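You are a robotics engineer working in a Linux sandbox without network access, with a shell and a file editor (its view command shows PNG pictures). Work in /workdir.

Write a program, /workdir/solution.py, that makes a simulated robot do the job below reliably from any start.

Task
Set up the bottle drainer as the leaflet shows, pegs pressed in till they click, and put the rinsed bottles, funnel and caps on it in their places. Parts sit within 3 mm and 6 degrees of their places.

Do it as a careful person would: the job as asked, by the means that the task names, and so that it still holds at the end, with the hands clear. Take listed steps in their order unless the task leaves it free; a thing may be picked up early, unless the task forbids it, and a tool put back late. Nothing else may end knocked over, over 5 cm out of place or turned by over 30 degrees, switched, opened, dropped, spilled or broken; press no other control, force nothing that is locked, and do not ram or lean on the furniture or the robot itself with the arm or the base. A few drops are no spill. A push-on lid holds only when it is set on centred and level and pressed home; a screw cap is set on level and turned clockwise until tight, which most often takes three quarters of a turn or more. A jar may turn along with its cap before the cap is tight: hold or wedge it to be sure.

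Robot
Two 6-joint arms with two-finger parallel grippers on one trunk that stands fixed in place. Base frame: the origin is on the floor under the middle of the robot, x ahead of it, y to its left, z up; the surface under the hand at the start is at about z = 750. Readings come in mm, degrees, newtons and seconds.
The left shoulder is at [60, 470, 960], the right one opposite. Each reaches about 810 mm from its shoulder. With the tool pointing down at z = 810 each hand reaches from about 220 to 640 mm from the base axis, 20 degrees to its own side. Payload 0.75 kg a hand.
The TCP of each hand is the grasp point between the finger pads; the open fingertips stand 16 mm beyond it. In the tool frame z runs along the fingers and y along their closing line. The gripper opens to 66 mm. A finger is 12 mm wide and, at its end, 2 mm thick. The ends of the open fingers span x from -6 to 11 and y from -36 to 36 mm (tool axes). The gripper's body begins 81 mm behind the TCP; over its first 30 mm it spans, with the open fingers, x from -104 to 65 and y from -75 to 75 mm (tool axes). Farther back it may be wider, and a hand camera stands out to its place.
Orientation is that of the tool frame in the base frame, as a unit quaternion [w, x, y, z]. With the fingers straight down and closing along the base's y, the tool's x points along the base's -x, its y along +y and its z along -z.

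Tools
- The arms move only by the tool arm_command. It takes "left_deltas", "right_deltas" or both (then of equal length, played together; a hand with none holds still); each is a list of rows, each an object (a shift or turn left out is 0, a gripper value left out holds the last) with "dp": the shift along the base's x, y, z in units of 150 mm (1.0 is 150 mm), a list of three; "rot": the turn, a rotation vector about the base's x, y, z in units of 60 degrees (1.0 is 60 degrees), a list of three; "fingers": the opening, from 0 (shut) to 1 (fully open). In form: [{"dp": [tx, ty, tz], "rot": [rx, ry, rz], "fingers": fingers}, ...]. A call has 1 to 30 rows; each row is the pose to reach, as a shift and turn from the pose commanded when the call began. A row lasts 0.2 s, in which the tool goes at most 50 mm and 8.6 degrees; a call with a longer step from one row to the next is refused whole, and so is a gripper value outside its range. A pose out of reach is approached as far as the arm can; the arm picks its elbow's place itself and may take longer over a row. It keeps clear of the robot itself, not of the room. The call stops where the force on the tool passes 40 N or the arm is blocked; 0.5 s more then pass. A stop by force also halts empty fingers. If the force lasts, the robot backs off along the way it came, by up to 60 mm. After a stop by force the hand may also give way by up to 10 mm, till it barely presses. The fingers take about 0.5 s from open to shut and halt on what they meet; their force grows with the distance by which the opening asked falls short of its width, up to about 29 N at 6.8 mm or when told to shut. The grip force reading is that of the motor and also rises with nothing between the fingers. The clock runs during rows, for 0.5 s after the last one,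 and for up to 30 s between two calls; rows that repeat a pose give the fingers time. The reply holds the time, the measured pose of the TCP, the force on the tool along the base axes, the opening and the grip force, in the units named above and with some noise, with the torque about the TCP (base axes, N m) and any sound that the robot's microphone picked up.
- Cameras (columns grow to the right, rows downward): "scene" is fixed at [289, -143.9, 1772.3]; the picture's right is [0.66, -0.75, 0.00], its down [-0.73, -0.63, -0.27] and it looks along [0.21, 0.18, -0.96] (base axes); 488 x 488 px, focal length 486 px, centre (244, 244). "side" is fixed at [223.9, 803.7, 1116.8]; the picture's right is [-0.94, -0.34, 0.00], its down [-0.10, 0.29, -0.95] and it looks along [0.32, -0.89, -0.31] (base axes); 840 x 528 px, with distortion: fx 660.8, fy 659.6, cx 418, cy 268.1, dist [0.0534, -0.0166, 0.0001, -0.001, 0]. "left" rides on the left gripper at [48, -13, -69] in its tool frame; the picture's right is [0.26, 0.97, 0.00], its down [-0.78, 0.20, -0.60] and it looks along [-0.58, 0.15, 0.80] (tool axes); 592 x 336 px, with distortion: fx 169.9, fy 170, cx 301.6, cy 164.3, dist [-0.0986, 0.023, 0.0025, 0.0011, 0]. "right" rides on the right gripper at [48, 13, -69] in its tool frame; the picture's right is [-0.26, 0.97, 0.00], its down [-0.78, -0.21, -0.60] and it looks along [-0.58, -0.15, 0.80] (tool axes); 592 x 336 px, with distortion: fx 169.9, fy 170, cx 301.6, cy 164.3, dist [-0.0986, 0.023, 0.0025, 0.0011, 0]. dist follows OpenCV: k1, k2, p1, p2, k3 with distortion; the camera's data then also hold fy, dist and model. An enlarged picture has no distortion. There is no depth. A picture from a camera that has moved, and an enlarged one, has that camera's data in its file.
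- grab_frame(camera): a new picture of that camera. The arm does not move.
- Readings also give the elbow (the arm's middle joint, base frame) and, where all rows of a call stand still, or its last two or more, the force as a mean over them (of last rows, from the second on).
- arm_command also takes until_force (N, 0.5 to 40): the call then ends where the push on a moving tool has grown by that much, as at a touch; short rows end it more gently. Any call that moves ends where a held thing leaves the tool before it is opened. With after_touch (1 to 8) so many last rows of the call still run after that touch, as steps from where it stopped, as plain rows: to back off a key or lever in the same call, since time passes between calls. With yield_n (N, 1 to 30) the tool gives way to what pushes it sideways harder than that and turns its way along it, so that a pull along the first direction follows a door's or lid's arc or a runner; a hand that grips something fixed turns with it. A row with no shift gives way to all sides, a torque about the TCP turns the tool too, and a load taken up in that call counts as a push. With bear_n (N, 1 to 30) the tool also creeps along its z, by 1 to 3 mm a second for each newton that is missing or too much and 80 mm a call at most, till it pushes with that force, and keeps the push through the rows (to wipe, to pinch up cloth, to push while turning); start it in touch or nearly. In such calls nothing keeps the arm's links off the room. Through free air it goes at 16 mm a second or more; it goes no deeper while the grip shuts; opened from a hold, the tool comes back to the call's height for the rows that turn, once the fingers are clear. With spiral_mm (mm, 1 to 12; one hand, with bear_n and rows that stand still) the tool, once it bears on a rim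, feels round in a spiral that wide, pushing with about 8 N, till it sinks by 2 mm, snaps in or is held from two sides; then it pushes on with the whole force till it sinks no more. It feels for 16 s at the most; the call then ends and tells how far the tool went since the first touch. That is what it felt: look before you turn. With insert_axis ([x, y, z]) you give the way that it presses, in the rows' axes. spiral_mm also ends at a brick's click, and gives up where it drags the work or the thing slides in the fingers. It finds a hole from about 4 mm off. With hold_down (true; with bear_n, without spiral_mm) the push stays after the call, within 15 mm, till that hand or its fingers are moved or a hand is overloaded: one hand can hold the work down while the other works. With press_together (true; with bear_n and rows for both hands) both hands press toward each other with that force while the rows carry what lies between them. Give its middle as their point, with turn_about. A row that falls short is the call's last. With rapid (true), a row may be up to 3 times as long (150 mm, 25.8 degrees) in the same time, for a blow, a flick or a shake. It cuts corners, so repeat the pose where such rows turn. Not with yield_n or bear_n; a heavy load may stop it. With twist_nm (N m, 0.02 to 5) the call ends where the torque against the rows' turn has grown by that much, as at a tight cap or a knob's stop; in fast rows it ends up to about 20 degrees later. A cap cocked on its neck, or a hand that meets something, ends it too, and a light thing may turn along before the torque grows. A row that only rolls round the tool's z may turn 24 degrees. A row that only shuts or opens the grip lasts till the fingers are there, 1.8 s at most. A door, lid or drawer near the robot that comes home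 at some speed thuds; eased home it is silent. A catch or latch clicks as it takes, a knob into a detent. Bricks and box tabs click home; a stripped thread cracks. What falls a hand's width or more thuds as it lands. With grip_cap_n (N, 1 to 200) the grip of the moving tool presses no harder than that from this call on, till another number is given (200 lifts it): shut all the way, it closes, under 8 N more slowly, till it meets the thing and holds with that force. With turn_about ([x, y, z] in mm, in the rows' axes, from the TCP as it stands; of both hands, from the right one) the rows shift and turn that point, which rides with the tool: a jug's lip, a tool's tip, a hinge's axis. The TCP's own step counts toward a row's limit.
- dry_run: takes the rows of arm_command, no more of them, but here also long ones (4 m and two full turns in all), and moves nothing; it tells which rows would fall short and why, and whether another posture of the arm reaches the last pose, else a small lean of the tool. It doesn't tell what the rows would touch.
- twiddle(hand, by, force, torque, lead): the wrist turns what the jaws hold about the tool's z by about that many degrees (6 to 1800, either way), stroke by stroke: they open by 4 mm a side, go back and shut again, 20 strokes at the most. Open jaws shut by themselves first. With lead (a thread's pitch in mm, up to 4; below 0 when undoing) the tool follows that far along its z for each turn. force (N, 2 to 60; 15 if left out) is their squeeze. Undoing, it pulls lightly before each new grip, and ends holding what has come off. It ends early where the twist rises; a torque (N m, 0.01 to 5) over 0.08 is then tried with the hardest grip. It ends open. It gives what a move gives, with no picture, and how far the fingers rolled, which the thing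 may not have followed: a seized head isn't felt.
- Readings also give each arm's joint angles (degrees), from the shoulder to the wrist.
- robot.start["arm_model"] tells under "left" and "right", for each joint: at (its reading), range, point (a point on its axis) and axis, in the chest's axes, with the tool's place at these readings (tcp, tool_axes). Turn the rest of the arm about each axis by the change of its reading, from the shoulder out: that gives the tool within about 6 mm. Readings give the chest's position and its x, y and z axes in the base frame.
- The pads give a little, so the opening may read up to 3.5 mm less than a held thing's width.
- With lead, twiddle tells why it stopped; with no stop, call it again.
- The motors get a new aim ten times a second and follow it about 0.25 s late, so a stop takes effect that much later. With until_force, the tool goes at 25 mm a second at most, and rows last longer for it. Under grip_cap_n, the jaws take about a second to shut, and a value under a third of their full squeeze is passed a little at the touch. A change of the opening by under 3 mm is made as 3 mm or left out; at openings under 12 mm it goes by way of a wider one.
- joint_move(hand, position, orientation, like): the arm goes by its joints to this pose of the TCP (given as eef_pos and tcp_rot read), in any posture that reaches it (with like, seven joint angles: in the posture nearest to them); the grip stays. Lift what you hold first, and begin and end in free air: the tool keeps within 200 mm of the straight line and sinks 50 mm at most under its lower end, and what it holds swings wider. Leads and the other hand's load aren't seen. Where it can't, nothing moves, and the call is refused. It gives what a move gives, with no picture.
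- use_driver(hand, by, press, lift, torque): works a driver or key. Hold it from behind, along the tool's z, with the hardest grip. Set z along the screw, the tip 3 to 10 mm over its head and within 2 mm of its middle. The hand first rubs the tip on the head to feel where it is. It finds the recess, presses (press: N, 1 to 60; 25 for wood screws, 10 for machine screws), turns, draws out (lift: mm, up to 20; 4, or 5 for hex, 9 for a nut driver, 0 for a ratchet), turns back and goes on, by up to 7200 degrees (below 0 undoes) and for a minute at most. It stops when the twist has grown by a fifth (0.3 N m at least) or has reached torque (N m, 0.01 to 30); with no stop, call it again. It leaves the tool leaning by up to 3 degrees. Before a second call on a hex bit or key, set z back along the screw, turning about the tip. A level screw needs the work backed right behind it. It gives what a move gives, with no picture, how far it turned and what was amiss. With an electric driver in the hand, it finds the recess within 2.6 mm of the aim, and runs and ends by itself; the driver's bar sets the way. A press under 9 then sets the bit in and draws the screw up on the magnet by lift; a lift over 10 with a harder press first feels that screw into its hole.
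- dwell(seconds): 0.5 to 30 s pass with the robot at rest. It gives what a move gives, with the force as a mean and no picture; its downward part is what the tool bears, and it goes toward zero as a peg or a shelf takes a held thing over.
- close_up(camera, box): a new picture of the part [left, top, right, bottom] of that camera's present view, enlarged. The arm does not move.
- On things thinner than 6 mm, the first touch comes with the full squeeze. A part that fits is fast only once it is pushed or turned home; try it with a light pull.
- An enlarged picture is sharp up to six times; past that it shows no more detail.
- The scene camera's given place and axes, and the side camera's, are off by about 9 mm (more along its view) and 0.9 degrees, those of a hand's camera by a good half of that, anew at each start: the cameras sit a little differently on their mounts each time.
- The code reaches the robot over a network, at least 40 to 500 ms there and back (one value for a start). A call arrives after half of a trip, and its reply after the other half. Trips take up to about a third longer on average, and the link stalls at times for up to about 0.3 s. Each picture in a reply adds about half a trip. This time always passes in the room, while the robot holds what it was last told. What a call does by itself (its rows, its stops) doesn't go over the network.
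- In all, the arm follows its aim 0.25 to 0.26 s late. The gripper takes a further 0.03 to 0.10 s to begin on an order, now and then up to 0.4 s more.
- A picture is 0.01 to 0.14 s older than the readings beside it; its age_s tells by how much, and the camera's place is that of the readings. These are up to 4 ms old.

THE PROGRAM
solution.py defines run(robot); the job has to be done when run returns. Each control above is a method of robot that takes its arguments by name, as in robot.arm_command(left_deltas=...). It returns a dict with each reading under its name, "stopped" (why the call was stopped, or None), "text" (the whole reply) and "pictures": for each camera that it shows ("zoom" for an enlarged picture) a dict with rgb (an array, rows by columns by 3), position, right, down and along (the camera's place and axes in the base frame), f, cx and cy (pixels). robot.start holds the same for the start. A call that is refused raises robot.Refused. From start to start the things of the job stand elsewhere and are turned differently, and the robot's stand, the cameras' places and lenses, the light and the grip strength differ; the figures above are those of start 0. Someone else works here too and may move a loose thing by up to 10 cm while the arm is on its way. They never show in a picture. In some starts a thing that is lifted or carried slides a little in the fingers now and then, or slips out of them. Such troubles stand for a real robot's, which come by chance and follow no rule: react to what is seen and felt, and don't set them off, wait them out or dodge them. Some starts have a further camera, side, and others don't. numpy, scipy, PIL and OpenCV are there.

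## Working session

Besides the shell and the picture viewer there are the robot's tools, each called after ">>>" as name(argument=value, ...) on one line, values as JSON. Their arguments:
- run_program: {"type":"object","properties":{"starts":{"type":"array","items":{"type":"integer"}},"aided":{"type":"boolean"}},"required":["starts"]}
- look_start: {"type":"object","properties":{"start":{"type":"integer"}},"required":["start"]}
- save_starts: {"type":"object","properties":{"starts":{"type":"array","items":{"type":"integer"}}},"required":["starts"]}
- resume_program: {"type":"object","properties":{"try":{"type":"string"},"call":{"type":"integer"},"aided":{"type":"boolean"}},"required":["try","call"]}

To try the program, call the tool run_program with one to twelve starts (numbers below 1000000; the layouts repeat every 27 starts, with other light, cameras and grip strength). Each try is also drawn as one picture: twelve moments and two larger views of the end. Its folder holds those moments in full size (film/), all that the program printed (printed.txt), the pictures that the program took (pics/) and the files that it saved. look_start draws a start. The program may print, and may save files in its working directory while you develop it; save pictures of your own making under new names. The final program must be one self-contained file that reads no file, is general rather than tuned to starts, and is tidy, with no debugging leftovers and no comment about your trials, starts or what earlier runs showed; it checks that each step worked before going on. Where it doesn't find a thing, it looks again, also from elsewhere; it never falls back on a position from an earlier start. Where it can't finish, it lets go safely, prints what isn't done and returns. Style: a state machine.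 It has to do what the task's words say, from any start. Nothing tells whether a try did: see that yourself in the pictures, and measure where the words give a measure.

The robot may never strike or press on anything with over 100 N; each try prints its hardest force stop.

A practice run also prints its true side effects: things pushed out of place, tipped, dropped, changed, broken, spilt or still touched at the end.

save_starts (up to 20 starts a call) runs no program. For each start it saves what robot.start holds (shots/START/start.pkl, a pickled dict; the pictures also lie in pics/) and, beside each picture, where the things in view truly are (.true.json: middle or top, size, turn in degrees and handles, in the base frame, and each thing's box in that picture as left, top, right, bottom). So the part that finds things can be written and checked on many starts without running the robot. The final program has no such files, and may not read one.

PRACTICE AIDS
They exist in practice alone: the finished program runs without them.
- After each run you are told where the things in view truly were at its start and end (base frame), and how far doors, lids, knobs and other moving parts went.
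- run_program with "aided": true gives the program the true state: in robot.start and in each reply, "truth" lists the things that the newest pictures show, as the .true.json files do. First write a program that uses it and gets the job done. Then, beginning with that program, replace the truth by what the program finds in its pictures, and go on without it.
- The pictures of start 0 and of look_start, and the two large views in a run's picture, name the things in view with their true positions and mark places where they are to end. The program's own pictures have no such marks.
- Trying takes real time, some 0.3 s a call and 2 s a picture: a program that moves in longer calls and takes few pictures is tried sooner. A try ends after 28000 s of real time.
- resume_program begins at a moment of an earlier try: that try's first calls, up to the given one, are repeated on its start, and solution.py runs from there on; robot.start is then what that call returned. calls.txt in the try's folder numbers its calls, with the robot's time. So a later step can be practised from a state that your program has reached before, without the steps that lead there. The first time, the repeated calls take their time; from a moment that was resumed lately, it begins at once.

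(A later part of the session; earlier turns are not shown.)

```bash
cd /workdir; cat src/c_vision.py
```

```text
# ---------------------------------------------------------------- seeing

def camera_pose(picture):
    pose = shift(picture['position'])
    pose[:3, :3] = Rotation.from_matrix(np.transpose([picture[k] for k in ('right', 'down', 'along')])).as_matrix()
    return pose


def lens(picture):
    return np.array([[picture['f'], 0, picture['cx'] - .5],
                     [0, picture.get('fy', picture['f']), picture['cy'] - .5], [0, 0, 1]])


class View:
    """A white-balanced picture without distortion, and where it was taken from.

    doubt tells how far it may show a thing from where other views have it, in mm and degrees.
    """
    doubt = 0.0, 0.0

    def __init__(self, picture, pose, white):
        self.lens, self.pose, rgb = lens(picture), pose, picture['rgb']
        if 'dist' in picture:
            rgb = cv2.undistort(rgb, self.lens, np.array(picture['dist'], float))
        self.raw = rgb
        self.rgb = (rgb / np.asarray(white)).astype(np.float32)
        self.size = np.array(rgb.shape[1::-1])
        self.hidden = np.zeros(rgb.shape[:2], np.uint8)

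    def project(self, points):
        """Pixels and depths of points in the world."""
        local = (points - at(self.pose)) @ self.pose[:3, :3]
        depth = np.maximum(local[..., Z], 1e-3)
        return (local @ self.lens.T)[..., :2] / depth[..., None], depth

    def back(self, pixels, height):
        """Where the rays through some pixels meet a level plane."""
        rays = np.c_[pixels, np.ones(len(pixels))] @ (self.pose[:3, :3] @ inv(self.lens)).T
        return at(self.pose) + rays * ((height - self.pose[2, 3]) / rays[:, Z])[:, None]

    def sample(self, pixels, image=None):
        pixels = np.clip(pixels, -1e4, 1e4).astype(np.float32)
        return cv2.remap(self.rgb if image is None else image, pixels[..., 0], pixels[..., 1], cv2.INTER_LINEAR)

    def paint(self, mask, corners):
        pixels, depth = self.project(corners)
        if (depth > 12).sum() > 2:
            hull = cv2.convexHull(np.round(pixels[depth > 12] * 16).astype(np.int32))
            cv2.fillConvexPoly(mask, hull, 1, shift=4)

    def silhouette(self, shape, pose):
        mask = np.zeros_like(self.hidden)
        for piece in shape.pieces:
            self.paint(mask, carry(pose, piece.corners))
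        return mask

    def masked(self, cover, margin):
        view = copy.copy(self)
        view.hidden = self.hidden | cv2.dilate(cover, np.ones((margin, margin)))
        return view

    def hide_balls(self, balls):
        pixels, depth = self.project(balls[:, :3])
        for pixel, far, radius in zip(pixels, depth, balls[:, 3]):
            if far > 2 * radius + 12 and np.abs(pixel).max() < 1e4:
                cv2.circle(self.hidden, (int(pixel[0]), int(pixel[1])), int(self.lens[0, 0] * radius / far) + 1, 1, -1)

    def shows(self, pixels, depth):
        inside = (pixels > 4).all(-1) & (pixels < self.size - 5).all(-1) & (depth > 20)
        column, row = np.clip(pixels, 0, self.size - 1).astype(int).T
        return inside & (self.hidden[row, column] == 0)


def around(shape, pose, margin):
    """Points that enclose a thing."""
    box = grid(*np.transpose([shape.corners.min(0), shape.corners.max(0)]))
    return (carry(pose, box)[:, None] + margin * np.r_[np.eye(3), -np.eye(3)]).reshape(-1, 3)


def outline(view, shape, pose, with_marks, floor=0.0):
    """Points on a thing's visible contour above a floor (in its own frame), and their normals in the picture."""
    points, ahead, hulls = [], [], []
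    for piece in shape.pieces:
        pixels, depth = view.project(carry(pose, piece.corners))
        pixels, corners = pixels[depth > 12].astype(np.float32), piece.corners[depth > 12]
        if len(corners) < 3:
            continue
        order = cv2.convexHull(pixels, clockwise=False, returnPoints=False)[:, 0]
        loop = corners[np.r_[order, order[0]]]
        length = np.r_[0, np.cumsum(norm(np.diff(loop, axis=0)))]
        along = np.arange(.5, length[-1] - .5, max(1.5, length[-1] / 160))
        points.append(np.transpose([np.interp(along, length, c) for c in loop.T]))
        ahead.append(np.transpose([np.interp(along + .5, length, c) - np.interp(along - .5, length, c)
                                   for c in loop.T]))
    if not points:
        return np.zeros((0, 3)), np.zeros((0, 2))
    points, ahead = np.concatenate(points), np.concatenate(ahead)
    contour = len(points)
    if with_marks and shape.marks is not None:
        eye = at(inv(pose) @ view.pose) - shape.marks[:, :3]
        facing = (eye * shape.marks[:, 3:]).sum(1) > .1 * norm(eye)
        marks = shape.marks[(eye[:, Z] > 0) & (facing | (shape is DRAINER))]
        points, ahead = np.r_[points, marks[:, :3]], np.r_[ahead, np.cross(marks[:, 3:], [0, 0, 1])]
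    pixels, depth = view.project(carry(pose, points))
    tangent = view.project(carry(pose, points + .3 * ahead))[0] - pixels
    normals = tangent[:, ::-1] * [1, -1] / np.maximum(norm(tangent), 1e-9)[:, None]
    covered = view.sample((pixels + 2 * normals)[None], view.silhouette(shape, pose))[0] > 0
    covered[contour:] = False
    keep = view.shows(pixels, depth) & ~covered & (carry(pose, points)[:, Z] > floor)
    return points[keep], normals[keep]


def find_edges(view, pixels, normals, reach, colour, lenience):
    """Looks along each normal for the edge of a colour: offsets in pixels, and how sure each is.

    lenience is what an edge of another colour counts, as at a label, a highlight or a shadow.
    """
    steps = np.arange(-24, 25)
    step = np.maximum(reach / 19, .3)
    lines = pixels[:, None] + (step[:, None] * steps)[..., None] * normals[:, None]
    along = (normals[:, ::-1] * [1, -1] * (.7 + 2 * step[:, None]))[:, None]
    rgb = sum(view.sample(lines + way * along) for way in (-1, 0, 1)) / 3
    alike = cv2.blur(likeness(rgb, colour), (5, 1))
    smooth = cv2.GaussianBlur(rgb, (5, 1), 1.1)
    middle = np.arange(5, 44)
    inner, outer = smooth[:, middle - 2], smooth[:, middle + 2]
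    contrast = norm(inner - outer)
    peak = np.zeros(contrast.shape, bool)
    peak[:, 1:-1] = (contrast[:, 1:-1] >= contrast[:, :-2]) & (contrast[:, 1:-1] > contrast[:, 2:])
    if colour == 'white':
        peak &= inner.min(-1) > outer.min(-1) - .12
    offsets = step[:, None] * steps[middle]
    inside, outside = alike[:, middle - 4], alike[:, middle + 4]
    score = peak * contrast / (contrast + .1) * (lenience + (1 - lenience) * inside) * (1 - .55 * outside)
    best = np.clip((score * np.exp(-.7 * (offsets / np.maximum(reach, 1.5)[:, None]) ** 2)).argmax(1), 1, 37)
    rows = np.arange(len(best))
    before, top, after = (contrast[rows, best + k] for k in (-1, 0, 1))
    fine = np.clip((before - after) / (2 * (before - 2 * top + after) - 1e-9), -.5, .5)
    return offsets[rows, best] + fine * step, score[rows, best]


class Fit:
    """Moves a thing's model till its contour lies on the edges in some views.

    spread tells how far the guess may be off along and about the axes of the frame `about`. Each view may have the
    thing a little elsewhere, most of all along its line of sight. pose is what they agree on and last what the last
    view makes of it; support is the share of the visible contour that was found.
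    """

    def __init__(self, views, shape, colour, guess, spread, about=None, reach=6.0, squeeze=np.eye(4), floor=0.0):
        middle = carry(guess, [shape.middle])[0]
        about = shift(middle) if about is None else about
        self.shape, self.colour, self.floor = shape, colour, floor
        self.place = lambda step: about @ twist(step) @ inv(about) @ guess @ squeeze
        shares = np.zeros((len(views), 6, len(views) + 1, 7))
        for k, view in enumerate(views):
            shares[k, :, 0, :6] = np.diag(spread)
            shares[k, :, k + 1, :6] = np.diag(np.repeat(view.doubt, 3))
            shares[k, :3, k + 1, 6] = shape.size_doubt * (middle - at(view.pose)) @ about[:3, :3]
        shares = shares.reshape(len(views), 6, -1)
        self.step, reaches = np.zeros(shares.shape[-1]), [reach]
        while reaches[-1] > 1.3:
            reaches.append(reaches[-1] * .6)
        for reach in [reach] + reaches + reaches[-1:]:
            edges = [self.edges(view, share, reach) for view, share in zip(views, shares)]
            for _ in range(4):
                self.improve([edge for edge in edges if edge])
        self.seen = sum(len(edge[2]) for edge in edges if edge)
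        self.support = self.found / max(self.seen, 1)
        self.doubts = shares[0] @ inv(self.information) @ shares[0].T
        poses = self.place([spread * self.step[:6], shares[-1, :, :-1] @ self.step[:-1]]) @ inv(squeeze)
        self.pose, self.last = poses @ spin(Z, -yaw(inv(guess) @ poses[0]) * shape.round)

    def edges(self, view, share, reach):
        pose, near = self.place(share @ self.step), reach < 3
        points, normals = outline(view, self.shape, pose, near, self.floor)
        if not len(points):
            return None
        pixels, depth = view.project(carry(pose, points))
        reach = reach * view.lens[0, 0] / depth
        offsets, sure = find_edges(view, pixels, normals, reach, self.colour, .3 * near)
        return view, share, points, normals, pixels + offsets[:, None] * normals, sure, np.maximum(reach / 3, .5)

    def improve(self, edges):
        self.found, self.information, pull = 0, np.eye(len(self.step)), self.step.copy()
        for view, share, points, normals, found, sure, scale in edges:
            poses = self.place(share @ self.step + np.r_[np.zeros((1, 6)), .01 * np.eye(6)])
            misses = ((view.project(carry(poses, points))[0] - found) * normals).sum(-1)
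            slope = share.T @ (misses[1:] - misses[0]) / .01
            weight = ramp(sure, .1, .5) / (1 + (misses[0] / scale) ** 2) / (scale + .5) ** 2
            self.information += (slope * weight) @ slope.T
            pull += (slope * weight) @ misses[0]
            self.found += int(((sure > .15) & (np.abs(misses[0]) < 1.5 * scale + .3)).sum())
        self.step = self.step - np.linalg.solve(self.information, pull)


def spot(view, shape, colour, attitudes, middle, half, count=1):
    """Template search on a level plane: the best resting poses of a thing within a rectangle."""
    pitch = max(1.0, shape.top / 60, np.ptp(shape.corners[:, Y]) / 90)
    margin = norm(shape.corners - shape.middle).max() * 1.2 + 10
    found, alike = [], likeness(view.rgb, colour) * (view.hidden == 0)
    for attitude in attitudes:
        centre = carry(attitude, [shape.middle])[0]
        pose = shift(middle[X] - centre[X], middle[Y] - centre[Y], 0) @ attitude

        def plan(reach):
            xs, ys = (pitch * np.arange(-int(r / pitch), int(r / pitch) + 1) for r in reach)
            points = grid(middle[X] + xs, middle[Y] + ys, [centre[Z]])
            return view.project(points)[0].reshape(len(xs), len(ys), 2)
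        inside = view.sample(plan([margin, margin]), view.silhouette(shape, pose).astype(np.float32))
        band = cv2.dilate(inside, np.ones((9, 9))) - inside
        template = inside / max(inside.sum(), 1) - .7 * band / max(band.sum(), 1)
        scores = cv2.matchTemplate(view.sample(plan(np.add(half, margin)), alike), template, cv2.TM_CCORR)
        for _ in range(count):
            cell = np.array(np.unravel_index(scores.argmax(), scores.shape))
            offset = (cell - (np.array(scores.shape) - 1) / 2) * pitch
            found.append((float(scores.max()), shift(*offset, 0) @ pose))
            cv2.circle(scores, (int(cell[1]), int(cell[0])), int(22 / pitch), -1, -1)
    return sorted(found, key=lambda hit: -hit[0])


def whiteness(view, deck):
    """A camera's colour of white, from the deck."""
    points = carry(deck, grid(np.arange(-90, 90, 3), np.arange(-120, 120, 3), [0]))
    pixels, depth = view.project(points)
    rgb = view.sample(pixels[view.shows(pixels, depth)][None], view.raw)[0].astype(float)
    bright = np.percentile(rgb[:, 1], 70)
    plain = rgb[(rgb.max(1) < 250) & (rgb.min(1) > .65 * rgb.max(1)) & (rgb[:, 1] > .55 * bright)]
    return bright * (np.median(plain / plain[:, 1:2], 0) if len(plain) > 30 else np.array([1, 1, .9]))
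```

```bash
cd /workdir; cat src/f_eyes.py
```

```text
# ---------------------------------------------------------------- looking

RESTING = [8, 8, .8, .4, .4, 5]         # how far a guess may be off: along and about x, y and z
LEANING = [8, 8, 5, 6, 6, 6]
IN_HAND = [4, 1, 4, 1.5, 5, 3]
SLIPPED = [8, 1, 8, 3, 8, 5]
SEATED = [3, 3, 2, 3, 3, 5]
LEANING_ONLY = [.2, .2, .2, 2, 2, .1]
SURE = .65                              # the support of a fit that has found its thing
ARMS_APART = 2, .6                      # by how much the two arms may disagree, in mm and degrees
FLAT = [3, 3, .5, .03, .03, 1]          # the deck in the scene camera, in the idle hand's and in the working hand's
ASKEW = [3, 3, 1.5, .3, .3, 1]
CLOSE_BY = [2, 2, 1.5, .25, .25, .3]
WORKPLACE = (480, -50), (190, 200)      # the middle and half size of where the drainer may stand
REGIONS = {'left': ((-260, 160), (90, 480)), 'middle': ((-260, 160), (-200, 200)), 'right': ((-270, 140), (-480, -90))}


class Eyes:
    """Takes pictures and finds things in them."""

    def __init__(self, robot, arms, room):
        self.robot, self.arms, self.room = robot, {arm.name: arm for arm in arms}, room
        self.scene = camera_pose(robot.start['pictures']['scene'])
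        self.white = {camera: np.array([212., 212., 192.]) for camera in ('scene', 'left', 'right')}

    def look(self, camera, points, whole=False):
        """A view of some points, enlarged as far as they allow; the arms are masked out."""
        pose = self.scene if camera == 'scene' else self.arms[camera].camera()
        first = self.robot.start['pictures'][camera]
        size, local = np.array(first['rgb'].shape[1::-1]), carry(inv(pose), points)
        local[:, Z] = np.maximum(local[:, Z], np.abs(local[:, :2]).max(1) / 2)
        pixels = cv2.projectPoints(local, np.zeros(3), np.zeros(3), lens(first), first.get('dist'))[0][:, 0]
        low, high = np.clip(pixels.min(0) - 8, 0, size), np.clip(pixels.max(0) + 8, 0, size)
        half = size * max(((high - low) / size).max(), 1 / 6) / 2
        if whole or half[X] > .42 * size[X]:
            picture = self.robot.grab_frame(camera=camera)['pictures'][camera]
        else:
            middle = np.clip((low + high) / 2, half + .01, size - half - .01)
            picture = self.robot.close_up(camera=camera, box=[*middle - half, *middle + half])['pictures']['zoom']
        view = View(picture, pose, self.white[camera])
        view.camera = camera
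        for arm in self.arms.values():
            balls = arm.balls(load=False) + [0, 0, 0, 1.5 if arm.name == camera else 4]
            view.hide_balls(balls[view.project(balls[:, :3])[1] < local[:, Z].max()])
        return view

    def without_clutter(self, view, thing=None, point=None, deck=None):
        """The view with the other things masked out, or those that may stand in front of a point."""
        cover = np.zeros_like(view.hidden)
        for other in self.room.things:
            pose = self.room.pose(other, deck)
            if pose is not None and (thing is None or other not in (thing, thing.base)):
                middle = carry(pose, [other.shape.middle])[0]
                if point is None or norm(middle - at(view.pose)) < norm(point - at(view.pose)):
                    cover |= view.silhouette(other.shape, pose)
        return view.masked(cover, 5)

    def fit(self, views, thing, guess, spread, reach=6.0):
        """Fits a thing; where a hand holds it, spread is along that tool's axes."""
        middle, about, squeeze = carry(guess, [thing.shape.middle])[0], None, np.eye(4)
        for arm in self.arms.values():
            if arm.held is thing:
                about, squeeze = arm.tool(), arm.squeeze(thing.shape, guess)
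        views = [self.without_clutter(view, thing, middle) for view in views]
        floor = self.room.floor(middle) if thing.shape.kind in ('peg', 'rail') else 0
        return Fit(views, thing.shape, thing.colour, guess, spread, about, reach, squeeze, floor)

    def best_fit(self, views, thing, starts):
        """Fits a thing from one start after the other, till a fit is beyond doubt."""
        fits = []
        for start in starts:
            if not fits or max(fit.support for fit in fits) < .85:
                fits.append(self.fit(views, thing, *start))
        return max(fits, key=lambda fit: fit.support * ramp(fit.seen, 0, 40) + .04 * (fit is fits[0]))

    def fit_loose(self, views, thing, guess, spread=RESTING):
        nearby = [(shift(offset) @ guess, spread, 3.5) for offset in grid([0, -6, 6], [0, -6, 6], [0])]
        return self.best_fit(views, thing, [(guess, spread, 6)] + nearby + [(guess, LEANING, 9)])

    def fit_seated(self, views, thing):
        """Fits a thing on the drainer; a peg that is home can only lean."""
        pose = self.room.pose(thing)
        if thing.clicked:
            views = [self.without_clutter(view, thing, at(pose)) for view in views]
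            return Fit(views, thing.shape, thing.colour, pose, LEANING_ONLY, pose, 4, floor=DECK)
        return self.fit_loose(views, thing, pose, SEATED)

    def fit_held(self, views, arm):
        """Fits what a hand holds, also where it has swung or slid between the fingers."""
        swung = [(arm.tool() @ spin(Y, swing) @ arm.grip, SLIPPED, 13) for swing in (0, 10, -10, 22, -22, 36, -36)]
        return self.best_fit(views, arm.held, [(arm.load(), IN_HAND, 6), (arm.load(), IN_HAND, 3)] + swung)

    def fit_deck(self, view, guess, spread, reach):
        return Fit([self.without_clutter(view, deck=guess)], DRAINER, 'white', guess, spread, guess, reach)

    def search_deck(self, view, middle, half, turns, spread):
        """Finds the drainer in a view from a rough idea of where it is."""
        hits = spot(view, DRAINER, 'white', shift(0, 0, DECK) @ spin(Z, turns), middle, half)
        if not any(thing.seat is not None for thing in self.room.things):
            self.white[view.camera] = whiteness(view, hits[0][1])
            view.rgb = (view.raw / self.white[view.camera]).astype(np.float32)
        guesses = [pose for _, pose in hits[:3]] + ([] if self.room.deck is None else [self.room.deck])
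        return max((self.fit_deck(view, pose, spread, 12) for pose in guesses), key=lambda fit: fit.support)

    def find_drainer(self, camera):
        """Whether a camera finds the drainer; the scene camera's first sight of it also levels that camera."""
        room, first = self.room, self.room.deck is None
        middle, half = WORKPLACE if first else (room.centre - [45, 0], (75, 130))
        view = self.look(camera, grid([240, 740], [-340, 250], [TABLE]))
        tilted = first or camera != 'scene'
        free = np.array([1, 1, tilted, tilted, tilted, 1]) + .03
        turns = np.arange(-24, 25, 4) + (0 if first else yaw(room.deck))
        fit = self.search_deck(view, middle, half, turns, free * [15, 15, 12, 1, 1, 4])
        fit = self.fit_deck(self.look(camera, around(DRAINER, fit.pose, 15)), fit.pose, free * [5, 5, 9, 1, 1, 2], 4)
        if fit.support < .75 or fit.seen < 80:
            return False
        room.deck = level(fit.pose, DECK)
        if first:
            room.centre = at(room.deck)[:2]
            self.scene = room.deck @ inv(fit.pose) @ self.scene if camera == 'scene' else self.scene
        return True

    def bounds(self, name):
        return np.array(REGIONS[name], float) + self.room.centre[:, None]

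    def region(self, name, camera='scene'):
        """A view of a part of the table, with its middle and half size."""
        limits = self.bounds(name)
        return self.look(camera, grid(*limits, [TABLE, TABLE + 60])), limits.mean(1), np.ptp(limits, axis=1) / 2 - 20

    def find_tray(self, region, shape, colour):
        view, middle, half = region
        hits = spot(view, shape, colour, shift(0, 0, TRAY_RIM) @ spin(Z, np.arange(-12, 13, 3)), middle, half)
        fits = [Fit([view], shape, colour, pose, [8, 8, 2, .4, .4, 6], reach=5) for _, pose in hits[:3]]
        pose = max(fits, key=lambda fit: fit.support).pose
        self.room.add_tray(shape, pose)
        return pose

    def search(self, regions, thing, fallen, enough):
        """The pose of a thing in some regions, on a spot where nothing known lies; None if it is not there."""
        shape, fits = thing.shape, []
        for view, middle, half in regions:
            rests = shift(0, 0, TRAY) @ attitudes(shape, fallen)
            hits = spot(self.without_clutter(view), shape, thing.colour, rests, middle, half, 3)
            for score, pose in hits[:12 if fallen else 6]:
                centre = carry(pose, [shape.middle])
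                seen = view.back(view.project(centre)[0], centre[0, Z] + self.room.floor(centre[0]) - TRAY)
                if score > .15:
                    fits.append(self.fit([view], thing, shift((seen - centre)[0]) @ pose, RESTING, reach=5))
        fits = [fit for fit in fits if fit.seen > 40 and fit.support > enough]
        return max(fits, key=lambda fit: fit.support).pose if fits else None

    def find_trays(self, regions):
        """Puts the trays and the pegs' holder in the room; gives the poses of the parts tray and the holder."""
        self.room.trays = []
        self.find_tray(regions['left'], BOTTLE_TRAY, 'black')
        tray = self.find_tray(regions['right'], PARTS_TRAY, 'blue')
        holder = level(tray, HOLDER_TOP) @ shift(69, 0, 0)
        holder = level(Fit([regions['right'][0]], HOLDER, 'black', holder, RESTING).pose, HOLDER_TOP)
        self.room.trays += [solid.placed(holder) for solid in HOLDER.solids]
        return tray, holder

    def find_parts(self):
        """Finds whatever is neither in its place nor in a hand: as it was laid out, or as it has fallen."""
        room, regions = self.room, {name: self.region(name) for name in REGIONS}
        tray, holder = self.find_trays(regions)
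        held = [arm.held for arm in self.arms.values()]
        loose_things = [thing for thing in room.things if thing.seat is None and thing not in held]
        for thing in loose_things:
            thing.pose = None if thing.slot is None else holder @ shift(0, thing.slot, 0)
            if thing.tries and thing.pose is None:
                fit = self.fit_loose(regions['middle'][:1], thing, room.deck @ thing.place, SEATED)
                thing.seat = inv(room.deck) @ fit.pose if fit.support > .75 and fit.seen > 30 else None
        for fallen, enough in ((False, .75), (True, .75), (True, .6)):
            for thing in loose_things:
                if room.pose(thing) is None and (fallen or thing.shape.kind != 'peg'):
                    names = regions if fallen else ['right' if thing.shape in (CAP, RAIL) else 'left']
                    thing.pose = self.search([regions[name] for name in names], thing, fallen, enough)
        if not room.backdrop:
            room.add_backdrop(tray)

    def compare(self, arm, thing, pose):
        """Three cameras' views of a thing near the deck, shifted so that they agree on where the deck is."""
        room, found = self.room, False
        points = np.r_[around(DRAINER, room.deck, 0), around(thing.shape, pose, 5)]
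        height = carry(pose, [thing.shape.middle])[0, Z] - DECK
        views = [self.look(camera, points, camera == arm.name) for camera in ('scene', arm.partner.name, arm.name)]
        for view, spread, least in zip(views, (FLAT, ASKEW, CLOSE_BY), (60, 60, 80)):
            fit = self.fit_deck(view.masked(view.silhouette(thing.shape, pose), 15), room.deck, spread, 2 * spread[X])
            own = view.camera == arm.name
            if fit.seen > least and fit.support > .75:
                if not found and (view.camera == 'scene' or norm(at(fit.pose) - at(room.deck)) > 3):
                    room.deck = level(fit.pose, DECK)
                view.pose, found = room.deck @ inv(fit.pose) @ view.pose, True
                view.doubt = (.5, .15) if own else (.5 + .007 * height, .5)
            else:
                view.doubt = (.8, .25) if own else ARMS_APART
        if not found:
            raise Trouble('the drainer is not where it was')
        return views
```

```bash
cd /workdir; cat src/g_job.py
```

```text
# ---------------------------------------------------------------- the job

STRAIGHT_DOWN = np.array([0, 0, -1.0])
MOST_TRIES, MOST_TROUBLES, MOST_REVIEWS = 8, 40, 3
WELL_SET, TOLERANCE, AMISS = (2.2, 4), (3, 6), (4, 8)       # mm and degrees


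def above(height):
    return shift(0, 0, height)


class Job:
    """The state machine. Each state is a method that returns the next one."""

    def __init__(self, robot):
        self.arms = self.right, self.left = Arm(robot, 'right'), Arm(robot, 'left')
        self.right.partner, self.left.partner = self.left, self.right
        self.room = Room(leaflet())
        self.eyes = Eyes(robot, self.arms, self.room)
        self.thing = self.arm = None
        self.calibrated, self.too_far, self.drop = False, False, 0.0
        self.troubles = self.reviews = 0

    # ---- getting about

    def parking(self, arm):
        return arm.joints(shift(250, 590 * arm.side, 1090) @ aimed(0, 0))

    def park(self, arm):
        if np.abs(arm.q - self.parking(arm)).max() > 5:
            arm.trim = np.zeros(6)
            arm.follow(route(self.room, arm, self.parking(arm))[0] + [self.parking(arm)])

    def way_to(self, arm, q, opening=None, ahead=()):
        """Waypoints to a posture; an idle hand makes room for it and for the postures ahead."""
        if not np.isfinite(q).all():
            raise Trouble(f'the {arm.name} arm cannot reach there')
        path, spare = route(self.room, arm, q, opening)
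        near = min(gap_between(arm.balls(posture), arm.partner.balls()) for posture in (q, *ahead))
        if (spare < 0 or near < 30) and not arm.partner.held:
            self.park(arm.partner)
            path, spare = route(self.room, arm, q, opening)
        if spare < -20:
            raise Trouble(f'there is no free way for the {arm.name} arm')
        arm.trim = np.zeros(6)
        return path

    def travel(self, arm, q, opening=None):
        arm.follow(self.way_to(arm, q, opening) + [q] * 3, opening)

    def approach(self, arm, tool, goal, opening=None):
        """Travels to a pose and comes to rest there, ready to go on toward a goal."""
        path = self.way_to(arm, arm.joints(tool), opening, arm.joints(between(tool, goal, 2)))
        onward = at(goal) - at(tool)
        arm.settle(tool, 15 * onward / norm(onward), rounds=1, path=path, opening=opening)

    def station(self, watcher, postures):
        """Takes an idle hand to the first of some postures to which the way is free."""
        for q in postures[:8]:
            if np.abs(q - watcher.q).max() < 4:
                return
            path, spare = route(self.room, watcher, q, OPEN)
            if spare >= 0:
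                return watcher.follow(path + [q] * 3, OPEN)
        self.park(watcher)

    # ---- handling

    def close_on(self, arm, pose, grip):
        """Slides the fingers round the thing and closes them, which brings it to the middle between them."""
        thing, tool = self.thing, pose @ grip
        arm.engaged = thing.shape
        arm.steer(tool @ shift(0, 0, -30))
        arm.steer(tool)
        if norm(at(arm.tool()) - at(tool)) > 7:
            raise Trouble(f'the fingers do not get round the {thing.name}')
        if not arm.close(thing.shape):
            raise Trouble(f'the fingers did not close on the {thing.name}')
        arm.held, arm.grip = thing, twist(untwist(inv(arm.tool()) @ tool) * [1, 0, 1, 0, 1, 0]) @ inv(grip)
        self.arm, thing.pose, thing.seat, thing.slot = arm, None, None, None

    def release(self, arm, distance=STANDOFF):
        """Opens the fingers and draws them back from what they are round."""
        arm.open(max(arm.opening, loose(arm.engaged)), rows=2)
        arm.held = arm.engaged = None
        arm.glide(-distance * arm.tool()[:3, Z])

    def put_down(self, tool):
        arm = self.arm
        self.approach(arm, above(LIFT) @ tool, tool)
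        arm.settle(above(LIFT) @ tool, 12 * STRAIGHT_DOWN)
        arm.steer(tool)
        self.thing.pose = arm.load()
        self.release(arm)

    def place(self):
        return self.room.deck @ self.thing.place

    def tool_for(self, pose):
        """The tool's pose that gives the held thing a pose from its place."""
        return self.place() @ pose @ inv(self.arm.grip)

    def offset(self, point=(0, 0, 0), pose=np.eye(4)):
        """How far a point of the held thing is from where a pose from its place would have it."""
        return (carry(inv(self.place()) @ self.arm.load(), [point]) - carry(pose, [point]))[0]

    def regrip(self, arm, fit):
        """Takes from a fit how the thing sits in the fingers, and tells by how much it has slid."""
        if fit.support < SURE:
            raise Trouble(f'the {self.thing.name} is not to be made out in the fingers')
        corners = self.thing.shape.corners
        slide = norm(carry(fit.pose, corners) - carry(arm.load(), corners)).max()
        arm.grip = inv(arm.tool()) @ fit.pose
        return slide

    def measure(self):
        """Finds where the deck is and how the thing sits in the fingers."""
        arm, thing = self.arm, self.thing
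        if not arm.holds(thing.shape):
            raise Trouble(f'the {thing.name} has left the fingers')
        return self.regrip(arm, self.eyes.fit_held(self.eyes.compare(arm, thing, arm.load()), arm))

    def centre(self, pose, point, within):
        """Brings the held thing to a pose from its place, till the pictures have a point of it right."""
        arm = self.arm
        for leeway in (1, 1, 1.3, 1.6, 2):
            miss = change(arm.tool(), self.tool_for(pose))
            if norm(miss[:3]) > 3.5 or norm(miss[3:]) > 1.2:
                arm.steer(self.tool_for(pose), 4)
            arm.creep(self.tool_for(pose), carry(arm.grip, [point])[0], .6 * within)
            if self.measure() < 2.5 * leeway and norm(self.offset(point, pose)[:2]) < within * leeway:
                return
        raise Trouble(f'the {self.thing.name} does not come to rest over its place')

    # ---- the states that prepare

    def start(self):
        for arm in self.arms:
            arm.rest_at(arm.q - [0, 12, 0, 0, 0, 0])
            arm.follow([self.parking(arm) - [0, 12, 0, 0, 0, 0], self.parking(arm)], OPEN)
        return self.survey

    def survey(self):
        """Finds the drainer, the trays and the parts in the scene camera's pictures."""
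        for arm in self.arms:
            self.park(arm)
        if not self.eyes.find_drainer('scene'):
            arm = self.left if self.right.held else self.right
            self.station(arm, overlooks(self.room, arm, WORKPLACE[0], STRAIGHT_DOWN))
            if not self.eyes.find_drainer(arm.name):
                raise Trouble('the drainer is not to be seen')
            self.park(arm)
        self.eyes.find_parts()
        if not self.calibrated:
            return self.calibrate
        return self.draw_near if self.too_far and self.troubles < 3 else self.choose

    def calibrate(self):
        """Each hand's camera looks at the deck from several postures, which shows its arm's errors."""
        eyes, room, sightings, deck = self.eyes, self.room, [], self.room.deck
        for arm in self.arms:
            self.park(arm.partner)
            q, _ = lookouts(room, arm, at(deck), (230, 290, 360), 42)
            count = 0
            for posture in telling_postures(arm, q, deck, 6):
                self.travel(arm, posture, OPEN)
                doubt = 18 if count > 1 else 45
                view = eyes.look(arm.name, around(DRAINER, deck, doubt))
                fit = eyes.search_deck(view, at(deck), (doubt + 10,) * 2, yaw(deck) + np.arange(-8, 9, 4),
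                                       [20, 20, 15, 4, 4, 5])
                if fit.support > .7:
                    doubts = fit.doubts + np.diag([.3, .3, .3, .05, .05, .05]) ** 2
                    sightings.append((arm, arm.q, inv(view.pose) @ fit.pose, np.linalg.cholesky(inv(doubts)).T))
                    deck, misses = fit_errors(self.arms, sightings, deck)
                    count += 1
            if count < 4 or (misses > 5 + 2 * self.troubles).sum() > 1:
                raise Trouble(f'the {arm.name} camera did not see the drainer well')
        correction = deck @ inv(room.deck)
        eyes.scene = correction @ eyes.scene
        room.move(correction)
        self.calibrated, self.too_far = True, room.deck[X, 3] + max(room.deck[Y, 3], 0) > 550
        return self.draw_near if self.too_far else self.choose

    def draw_near(self):
        """Pulls a drainer that stands at the end of the arms' reach a little nearer, by its front wall."""
        arm, room = self.right, self.room
        tilts, rolls = grid([15, 22, 30, 38, 45], [0, 180]).T
        tools = shift(np.outer(8.5 * np.sin(np.radians(tilts)) - 5.5, [0, 0, 1])) @ aimed(90, tilts, rolls)
        tools = room.deck @ shift(-93, 0, 0) @ tools @ shift(-1.5, 0, -16)
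        tool = tools[np.argmin(strain(arm.joints(above(LIFT) @ tools)) + tilts / 100)]
        self.approach(arm, above(LIFT) @ tool, tool, 26)
        arm.settle(above(LIFT) @ tool, 12 * STRAIGHT_DOWN)
        arm.engaged = DRAINER
        arm.steer(tool)
        if not arm.close(DRAINER):
            raise Trouble('the fingers did not close on the wall of the drainer')
        self.too_far = False
        arm.glide(-44 * room.deck[:3, X], pace=4)
        arm.ease()
        self.release(arm)
        return self.survey

    # ---- the states that bring a part

    def choose(self):
        """Goes on with the first part of the leaflet that is not in its place."""
        if self.arm and self.arm.held:
            return self.align if self.thing.tries < MOST_TRIES and self.troubles < MOST_TROUBLES else self.put_aside
        due = [thing for thing in self.room.things if not thing.done and thing.tries < MOST_TRIES
               and (thing.base is None or thing.base.done) and self.troubles < MOST_TROUBLES]
        self.thing = due[0] if due else None
        if self.thing is None:
            return self.review if self.reviews < MOST_REVIEWS else self.finish
        if self.thing.seat is None:
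            self.room.allot(self.thing)
        return self.seek if self.room.pose(self.thing) is None else self.fetch

    def seek(self):
        """Looks with the hands' cameras for a thing that the scene camera has not shown."""
        thing, eyes = self.thing, self.eyes
        for arm, name in ((self.right, 'right'), (self.right, 'middle'), (self.left, 'left'), (self.left, 'middle')):
            self.station(arm, overlooks(self.room, arm, eyes.bounds(name).mean(1), STRAIGHT_DOWN))
            region = eyes.region(name, arm.name)
            thing.pose = eyes.search([region], thing, False, .7)
            thing.pose = eyes.search([region], thing, True, .7) if thing.pose is None else thing.pose
            if thing.pose is not None:
                return self.fetch
        raise Trouble(f'the {thing.name} is not to be seen')

    def fetch(self):
        """Looks at the thing from close by, takes it and lifts it."""
        thing, room = self.thing, self.room
        guess, lift = room.pose(thing), LIFT if thing.seat is None else hover_height(thing) + 8
        (_, arm, grip, _), passing = room.fetching(self.arms, thing)
        self.approach(arm, guess @ grip @ shift(0, 0, -STANDOFF), guess @ grip, roomy(thing.shape))
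        fit = self.eyes.fit_loose([self.eyes.look(arm.name, around(thing.shape, guess, 12))], thing, guess)
        if fit.support < SURE:
            thing.seat = None
            raise Trouble(f'the {thing.name} is not where it was')
        self.close_on(arm, fit.pose, grip)
        arm.glide([0, 0, lift])
        return self.passing() if passing else self.align

    def passing(self):
        return self.relay if self.thing.shape is FUNNEL else self.hand_over

    def hand_over(self):
        """One hand gives the thing to the other in the air."""
        thing, giver, taker = self.thing, self.arm, self.arm.partner
        first = Move(0, giver, inv(giver.grip))
        pose, grip = self.room.meeting(thing, first, self.room.onward_grips(thing, first))
        self.travel(giver, giver.joints(pose @ first.grip))
        tool = giver.load() @ grip
        self.approach(taker, tool @ shift(0, 0, -2 * STANDOFF), tool, roomy(thing.shape))
        taker.steer(giver.load() @ grip @ shift(0, 0, -STANDOFF), 10)
        views = [self.eyes.look(arm.name, around(thing.shape, giver.load(), 12)) for arm in (giver, taker)]
        views[0].doubt, views[1].doubt = (.3, .1), ARMS_APART
        fit = self.eyes.fit_held(views, giver)
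        if self.regrip(giver, fit) > 12:
            raise Trouble(f'the {thing.name} has slid in the fingers')
        self.close_on(taker, fit.last, grip)
        self.release(giver, 2 * STANDOFF)
        return self.align

    def relay(self):
        """One hand leaves the thing on the table for the other."""
        arm = self.arm
        self.put_down(self.room.relay(self.thing, Move(0, arm, inv(arm.grip)),
                                      self.room.final_grips(arm.partner, self.thing)))
        return self.fetch

    def put_aside(self):
        """Lays a thing that cannot be set as it is held on a free spot."""
        self.put_down(self.room.aside(self.arm))
        return self.survey

    # ---- the states that set a part

    def align(self):
        """Brings the held thing to rest straight over its place."""
        arm, thing, room = self.arm, self.thing, self.room
        shape, hover = thing.shape, hover_height(thing)
        cost, _, grip, self.drop = room.sets(arm, thing, inv(arm.grip)[None])[0]
        if not np.isfinite(cost):
            thing.tries += 1
            return self.passing() if thing.tries % 3 else self.put_aside
        arm.grip = inv(grip)
        ways = np.array([self.tool_for(above(height)) for height in (hover + 12, hover / 2, self.drop)])
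        self.approach(arm, ways[0], ways[-1])
        axis = carry(ways @ arm.grip, np.outer(np.linspace(0, shape.top, 4), [0, 0, 1]))
        self.station(arm.partner, outposts(room, arm, ways, axis))
        if self.measure() > 12:
            raise Trouble(f'the {thing.name} has slid in the fingers')
        if shape is RAIL:
            return self.lay
        self.centre(above(hover), [0, 0, shape.corners[:, Z].min()], 1.0 if shape.kind == 'peg' else 2.0)
        return self.press if shape.kind == 'peg' else self.lower

    def press(self):
        """Presses a peg home, till it is heard to snap in."""
        arm, thing = self.arm, self.thing
        arm.sounds, point = '', at(self.place())
        aims = arm.commands(arm.line(arm.tool(), self.tool_for(above(4)), 3))
        arm.push(np.r_[aims, aims[[-1] * 3]], point, [0] * len(aims) + [2, 3, 3])
        entered = self.offset()[Z] < 9.5
        for forces in ([6, 8, 10, 12, 12], [14, 16, 16], [18, 20, 22, 22]) if entered else ():
            if 'snap' not in arm.sounds:
                arm.push(aims[-1], point, forces)
        arm.ease()
        if 'snap' not in arm.sounds:
            raise Trouble(f'the {thing.name} did not snap in')
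        thing.clicked = True
        return self.let_go

    def lay(self):
        """Lets the rail down into its trough, a corner first."""
        arm, way = self.arm, rail_way(self.arm.side)
        self.centre(way[0], [0, 0, 0], 1.2)
        arm.steer(self.tool_for(way[1]), 3)
        tools = self.tool_for(way)
        lines = [arm.line(first, second, 2) for first, second in zip(tools[1:], tools[2:])]
        arm.follow(np.concatenate([np.r_[line, line[-1:]] for line in lines]))
        arm.push(arm.aim, at(self.place()), [1, 2, 3, 3])
        seated = self.offset()[Z] < 3.5
        arm.ease()
        if not seated:
            raise Trouble(f'the {self.thing.name} did not go down into its trough')
        return self.let_go

    def lower(self):
        """Brings a bottle, the funnel or a cap down over its peg or stud."""
        arm, thing, hover = self.arm, self.thing, hover_height(self.thing)
        for height in (hover - 24, self.drop + 40, self.drop + 12) if thing.shape is not CAP else ():
            if self.drop < height < self.offset()[Z] - 2:
                arm.steer(self.tool_for(above(height)))
                if thing.shape.kind == 'bottle' and height == hover - 24:
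                    self.measure()
                if self.offset()[Z] > height + 7 or norm(self.offset()[:2]) > 7:
                    raise Trouble(f'the {thing.name} did not go down over its peg')
        return self.set_down

    def set_down(self):
        """The last millimetres: nothing guides a bottle or a cap, so it is centred by sight."""
        arm, thing = self.arm, self.thing
        if thing.shape is not FUNNEL:
            self.centre(above(3 if thing.shape is CAP else 4), [0, 0, thing.shape.top], 1.0)
        if self.offset()[Z] > self.drop + 4.5:
            arm.steer(self.tool_for(above(self.drop + 2)))
        if self.offset()[Z] > self.drop + 7:
            raise Trouble(f'the {thing.name} did not go down into its place')
        return self.let_go

    def let_go(self):
        arm, thing = self.arm, self.thing
        off = level(inv(self.place()) @ arm.load(), 0)
        thing.seat = thing.place @ (off if thing.shape.soft else np.eye(4))
        self.release(arm)
        return self.check

    def check(self):
        """Looks at how the thing sits, now that it is let go."""
        thing, room = self.thing, self.room
        thing.done = thing.clicked
        views = self.eyes.compare(self.arm, thing, room.pose(thing))
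        fit = self.eyes.fit_seated(views, thing)
        if fit.support < SURE:
            if thing.clicked:
                return self.choose
            thing.seat = None
            raise Trouble(f'the {thing.name} is not in its place')
        thing.seat = inv(room.deck) @ fit.pose
        if thing.within(WELL_SET if thing.tries < 3 and thing.shape is not FUNNEL else TOLERANCE):
            thing.done = True
            return self.choose
        thing.tries += 1
        if thing.clicked:
            return self.straighten if thing.tries < 4 else self.choose
        return self.adjust if thing.shape.soft and thing.miss()[0] < 14 and thing.tries < MOST_TRIES else self.choose

    def adjust(self):
        """Takes a bottle or cap that sits askew once more, without lifting it off its peg or stud."""
        self.close_on(self.arm, self.room.pose(self.thing), inv(self.arm.grip))
        self.arm.glide([0, 0, 6], 3)
        self.measure()
        return self.set_down

    def straighten(self):
        """Takes a peg that leans in its hole and stands it upright."""
        arm = self.arm
        self.close_on(arm, self.room.pose(self.thing), inv(arm.grip))
        self.measure()
        arm.creep(self.tool_for(np.eye(4)), [0, 0, 0], .3)
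        return self.let_go

    # ---- the states that end

    def review(self):
        """Looks over the drainer from both sides, for a part that has been shifted since it was set."""
        room, eyes = self.room, self.eyes
        self.reviews += 1
        for arm in self.arms:
            self.station(arm, overlooks(room, arm, at(room.deck), [.55, -.5 * arm.side, -.67]))
        views = eyes.compare(self.right, room.things[0], room.deck @ room.things[0].place)
        tops = [thing for thing in room.things if thing.done and not thing.clicked and thing.shape is not RAIL]
        for thing in tops:
            fit = eyes.fit_seated(views, thing)
            if fit.support > .75:
                thing.seat = inv(room.deck) @ fit.pose
                thing.done = thing.within(AMISS)
            elif fit.support < .5 and fit.seen > 40:
                thing.seat, thing.done, thing.tries = None, False, thing.tries + 1
        return self.finish if all(thing.done for thing in tops) else self.survey

    def recover(self):
        """After a step that failed: frees the hands, then looks anew."""
        arm, thing = self.arm, self.thing
        self.troubles += 1
        if thing:
            thing.tries += 1
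        for hand in self.arms:
            if hand.engaged and not (hand is arm and hand.held and not thing.clicked and hand.close(thing.shape)):
                self.release(hand)
        if thing and thing.clicked and thing.seat is None:
            thing.seat = thing.place
        found = self.room.deck is not None and self.eyes.find_drainer('scene')
        if not (arm and arm.held):
            return self.survey
        offset, hover = self.offset(), hover_height(thing)
        if norm(offset[:2]) < 60 and offset[Z] < hover + 5:
            arm.glide([0, 0, hover + 12 - offset[Z]])
        return self.choose if found else self.survey

    def finish(self):
        for arm in self.arms:
            if arm.engaged:
                self.release(arm)
            self.park(arm)


def run(robot):
    job = Job(robot)
    state, failures = job.start, 0
    while state and failures < MOST_TROUBLES + 10:
        try:
            state = state()
        except (Trouble, robot.Refused) as trouble:
            print(f'{state.__name__}: {trouble}')
            failures += 1
            state = job.recover if failures < MOST_TROUBLES + 6 else job.finish
    undone = [thing.name for thing in job.room.things if not thing.done]
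    print('Not done: ' + ', '.join(undone) if undone else 'The drainer is set up and loaded.')
```

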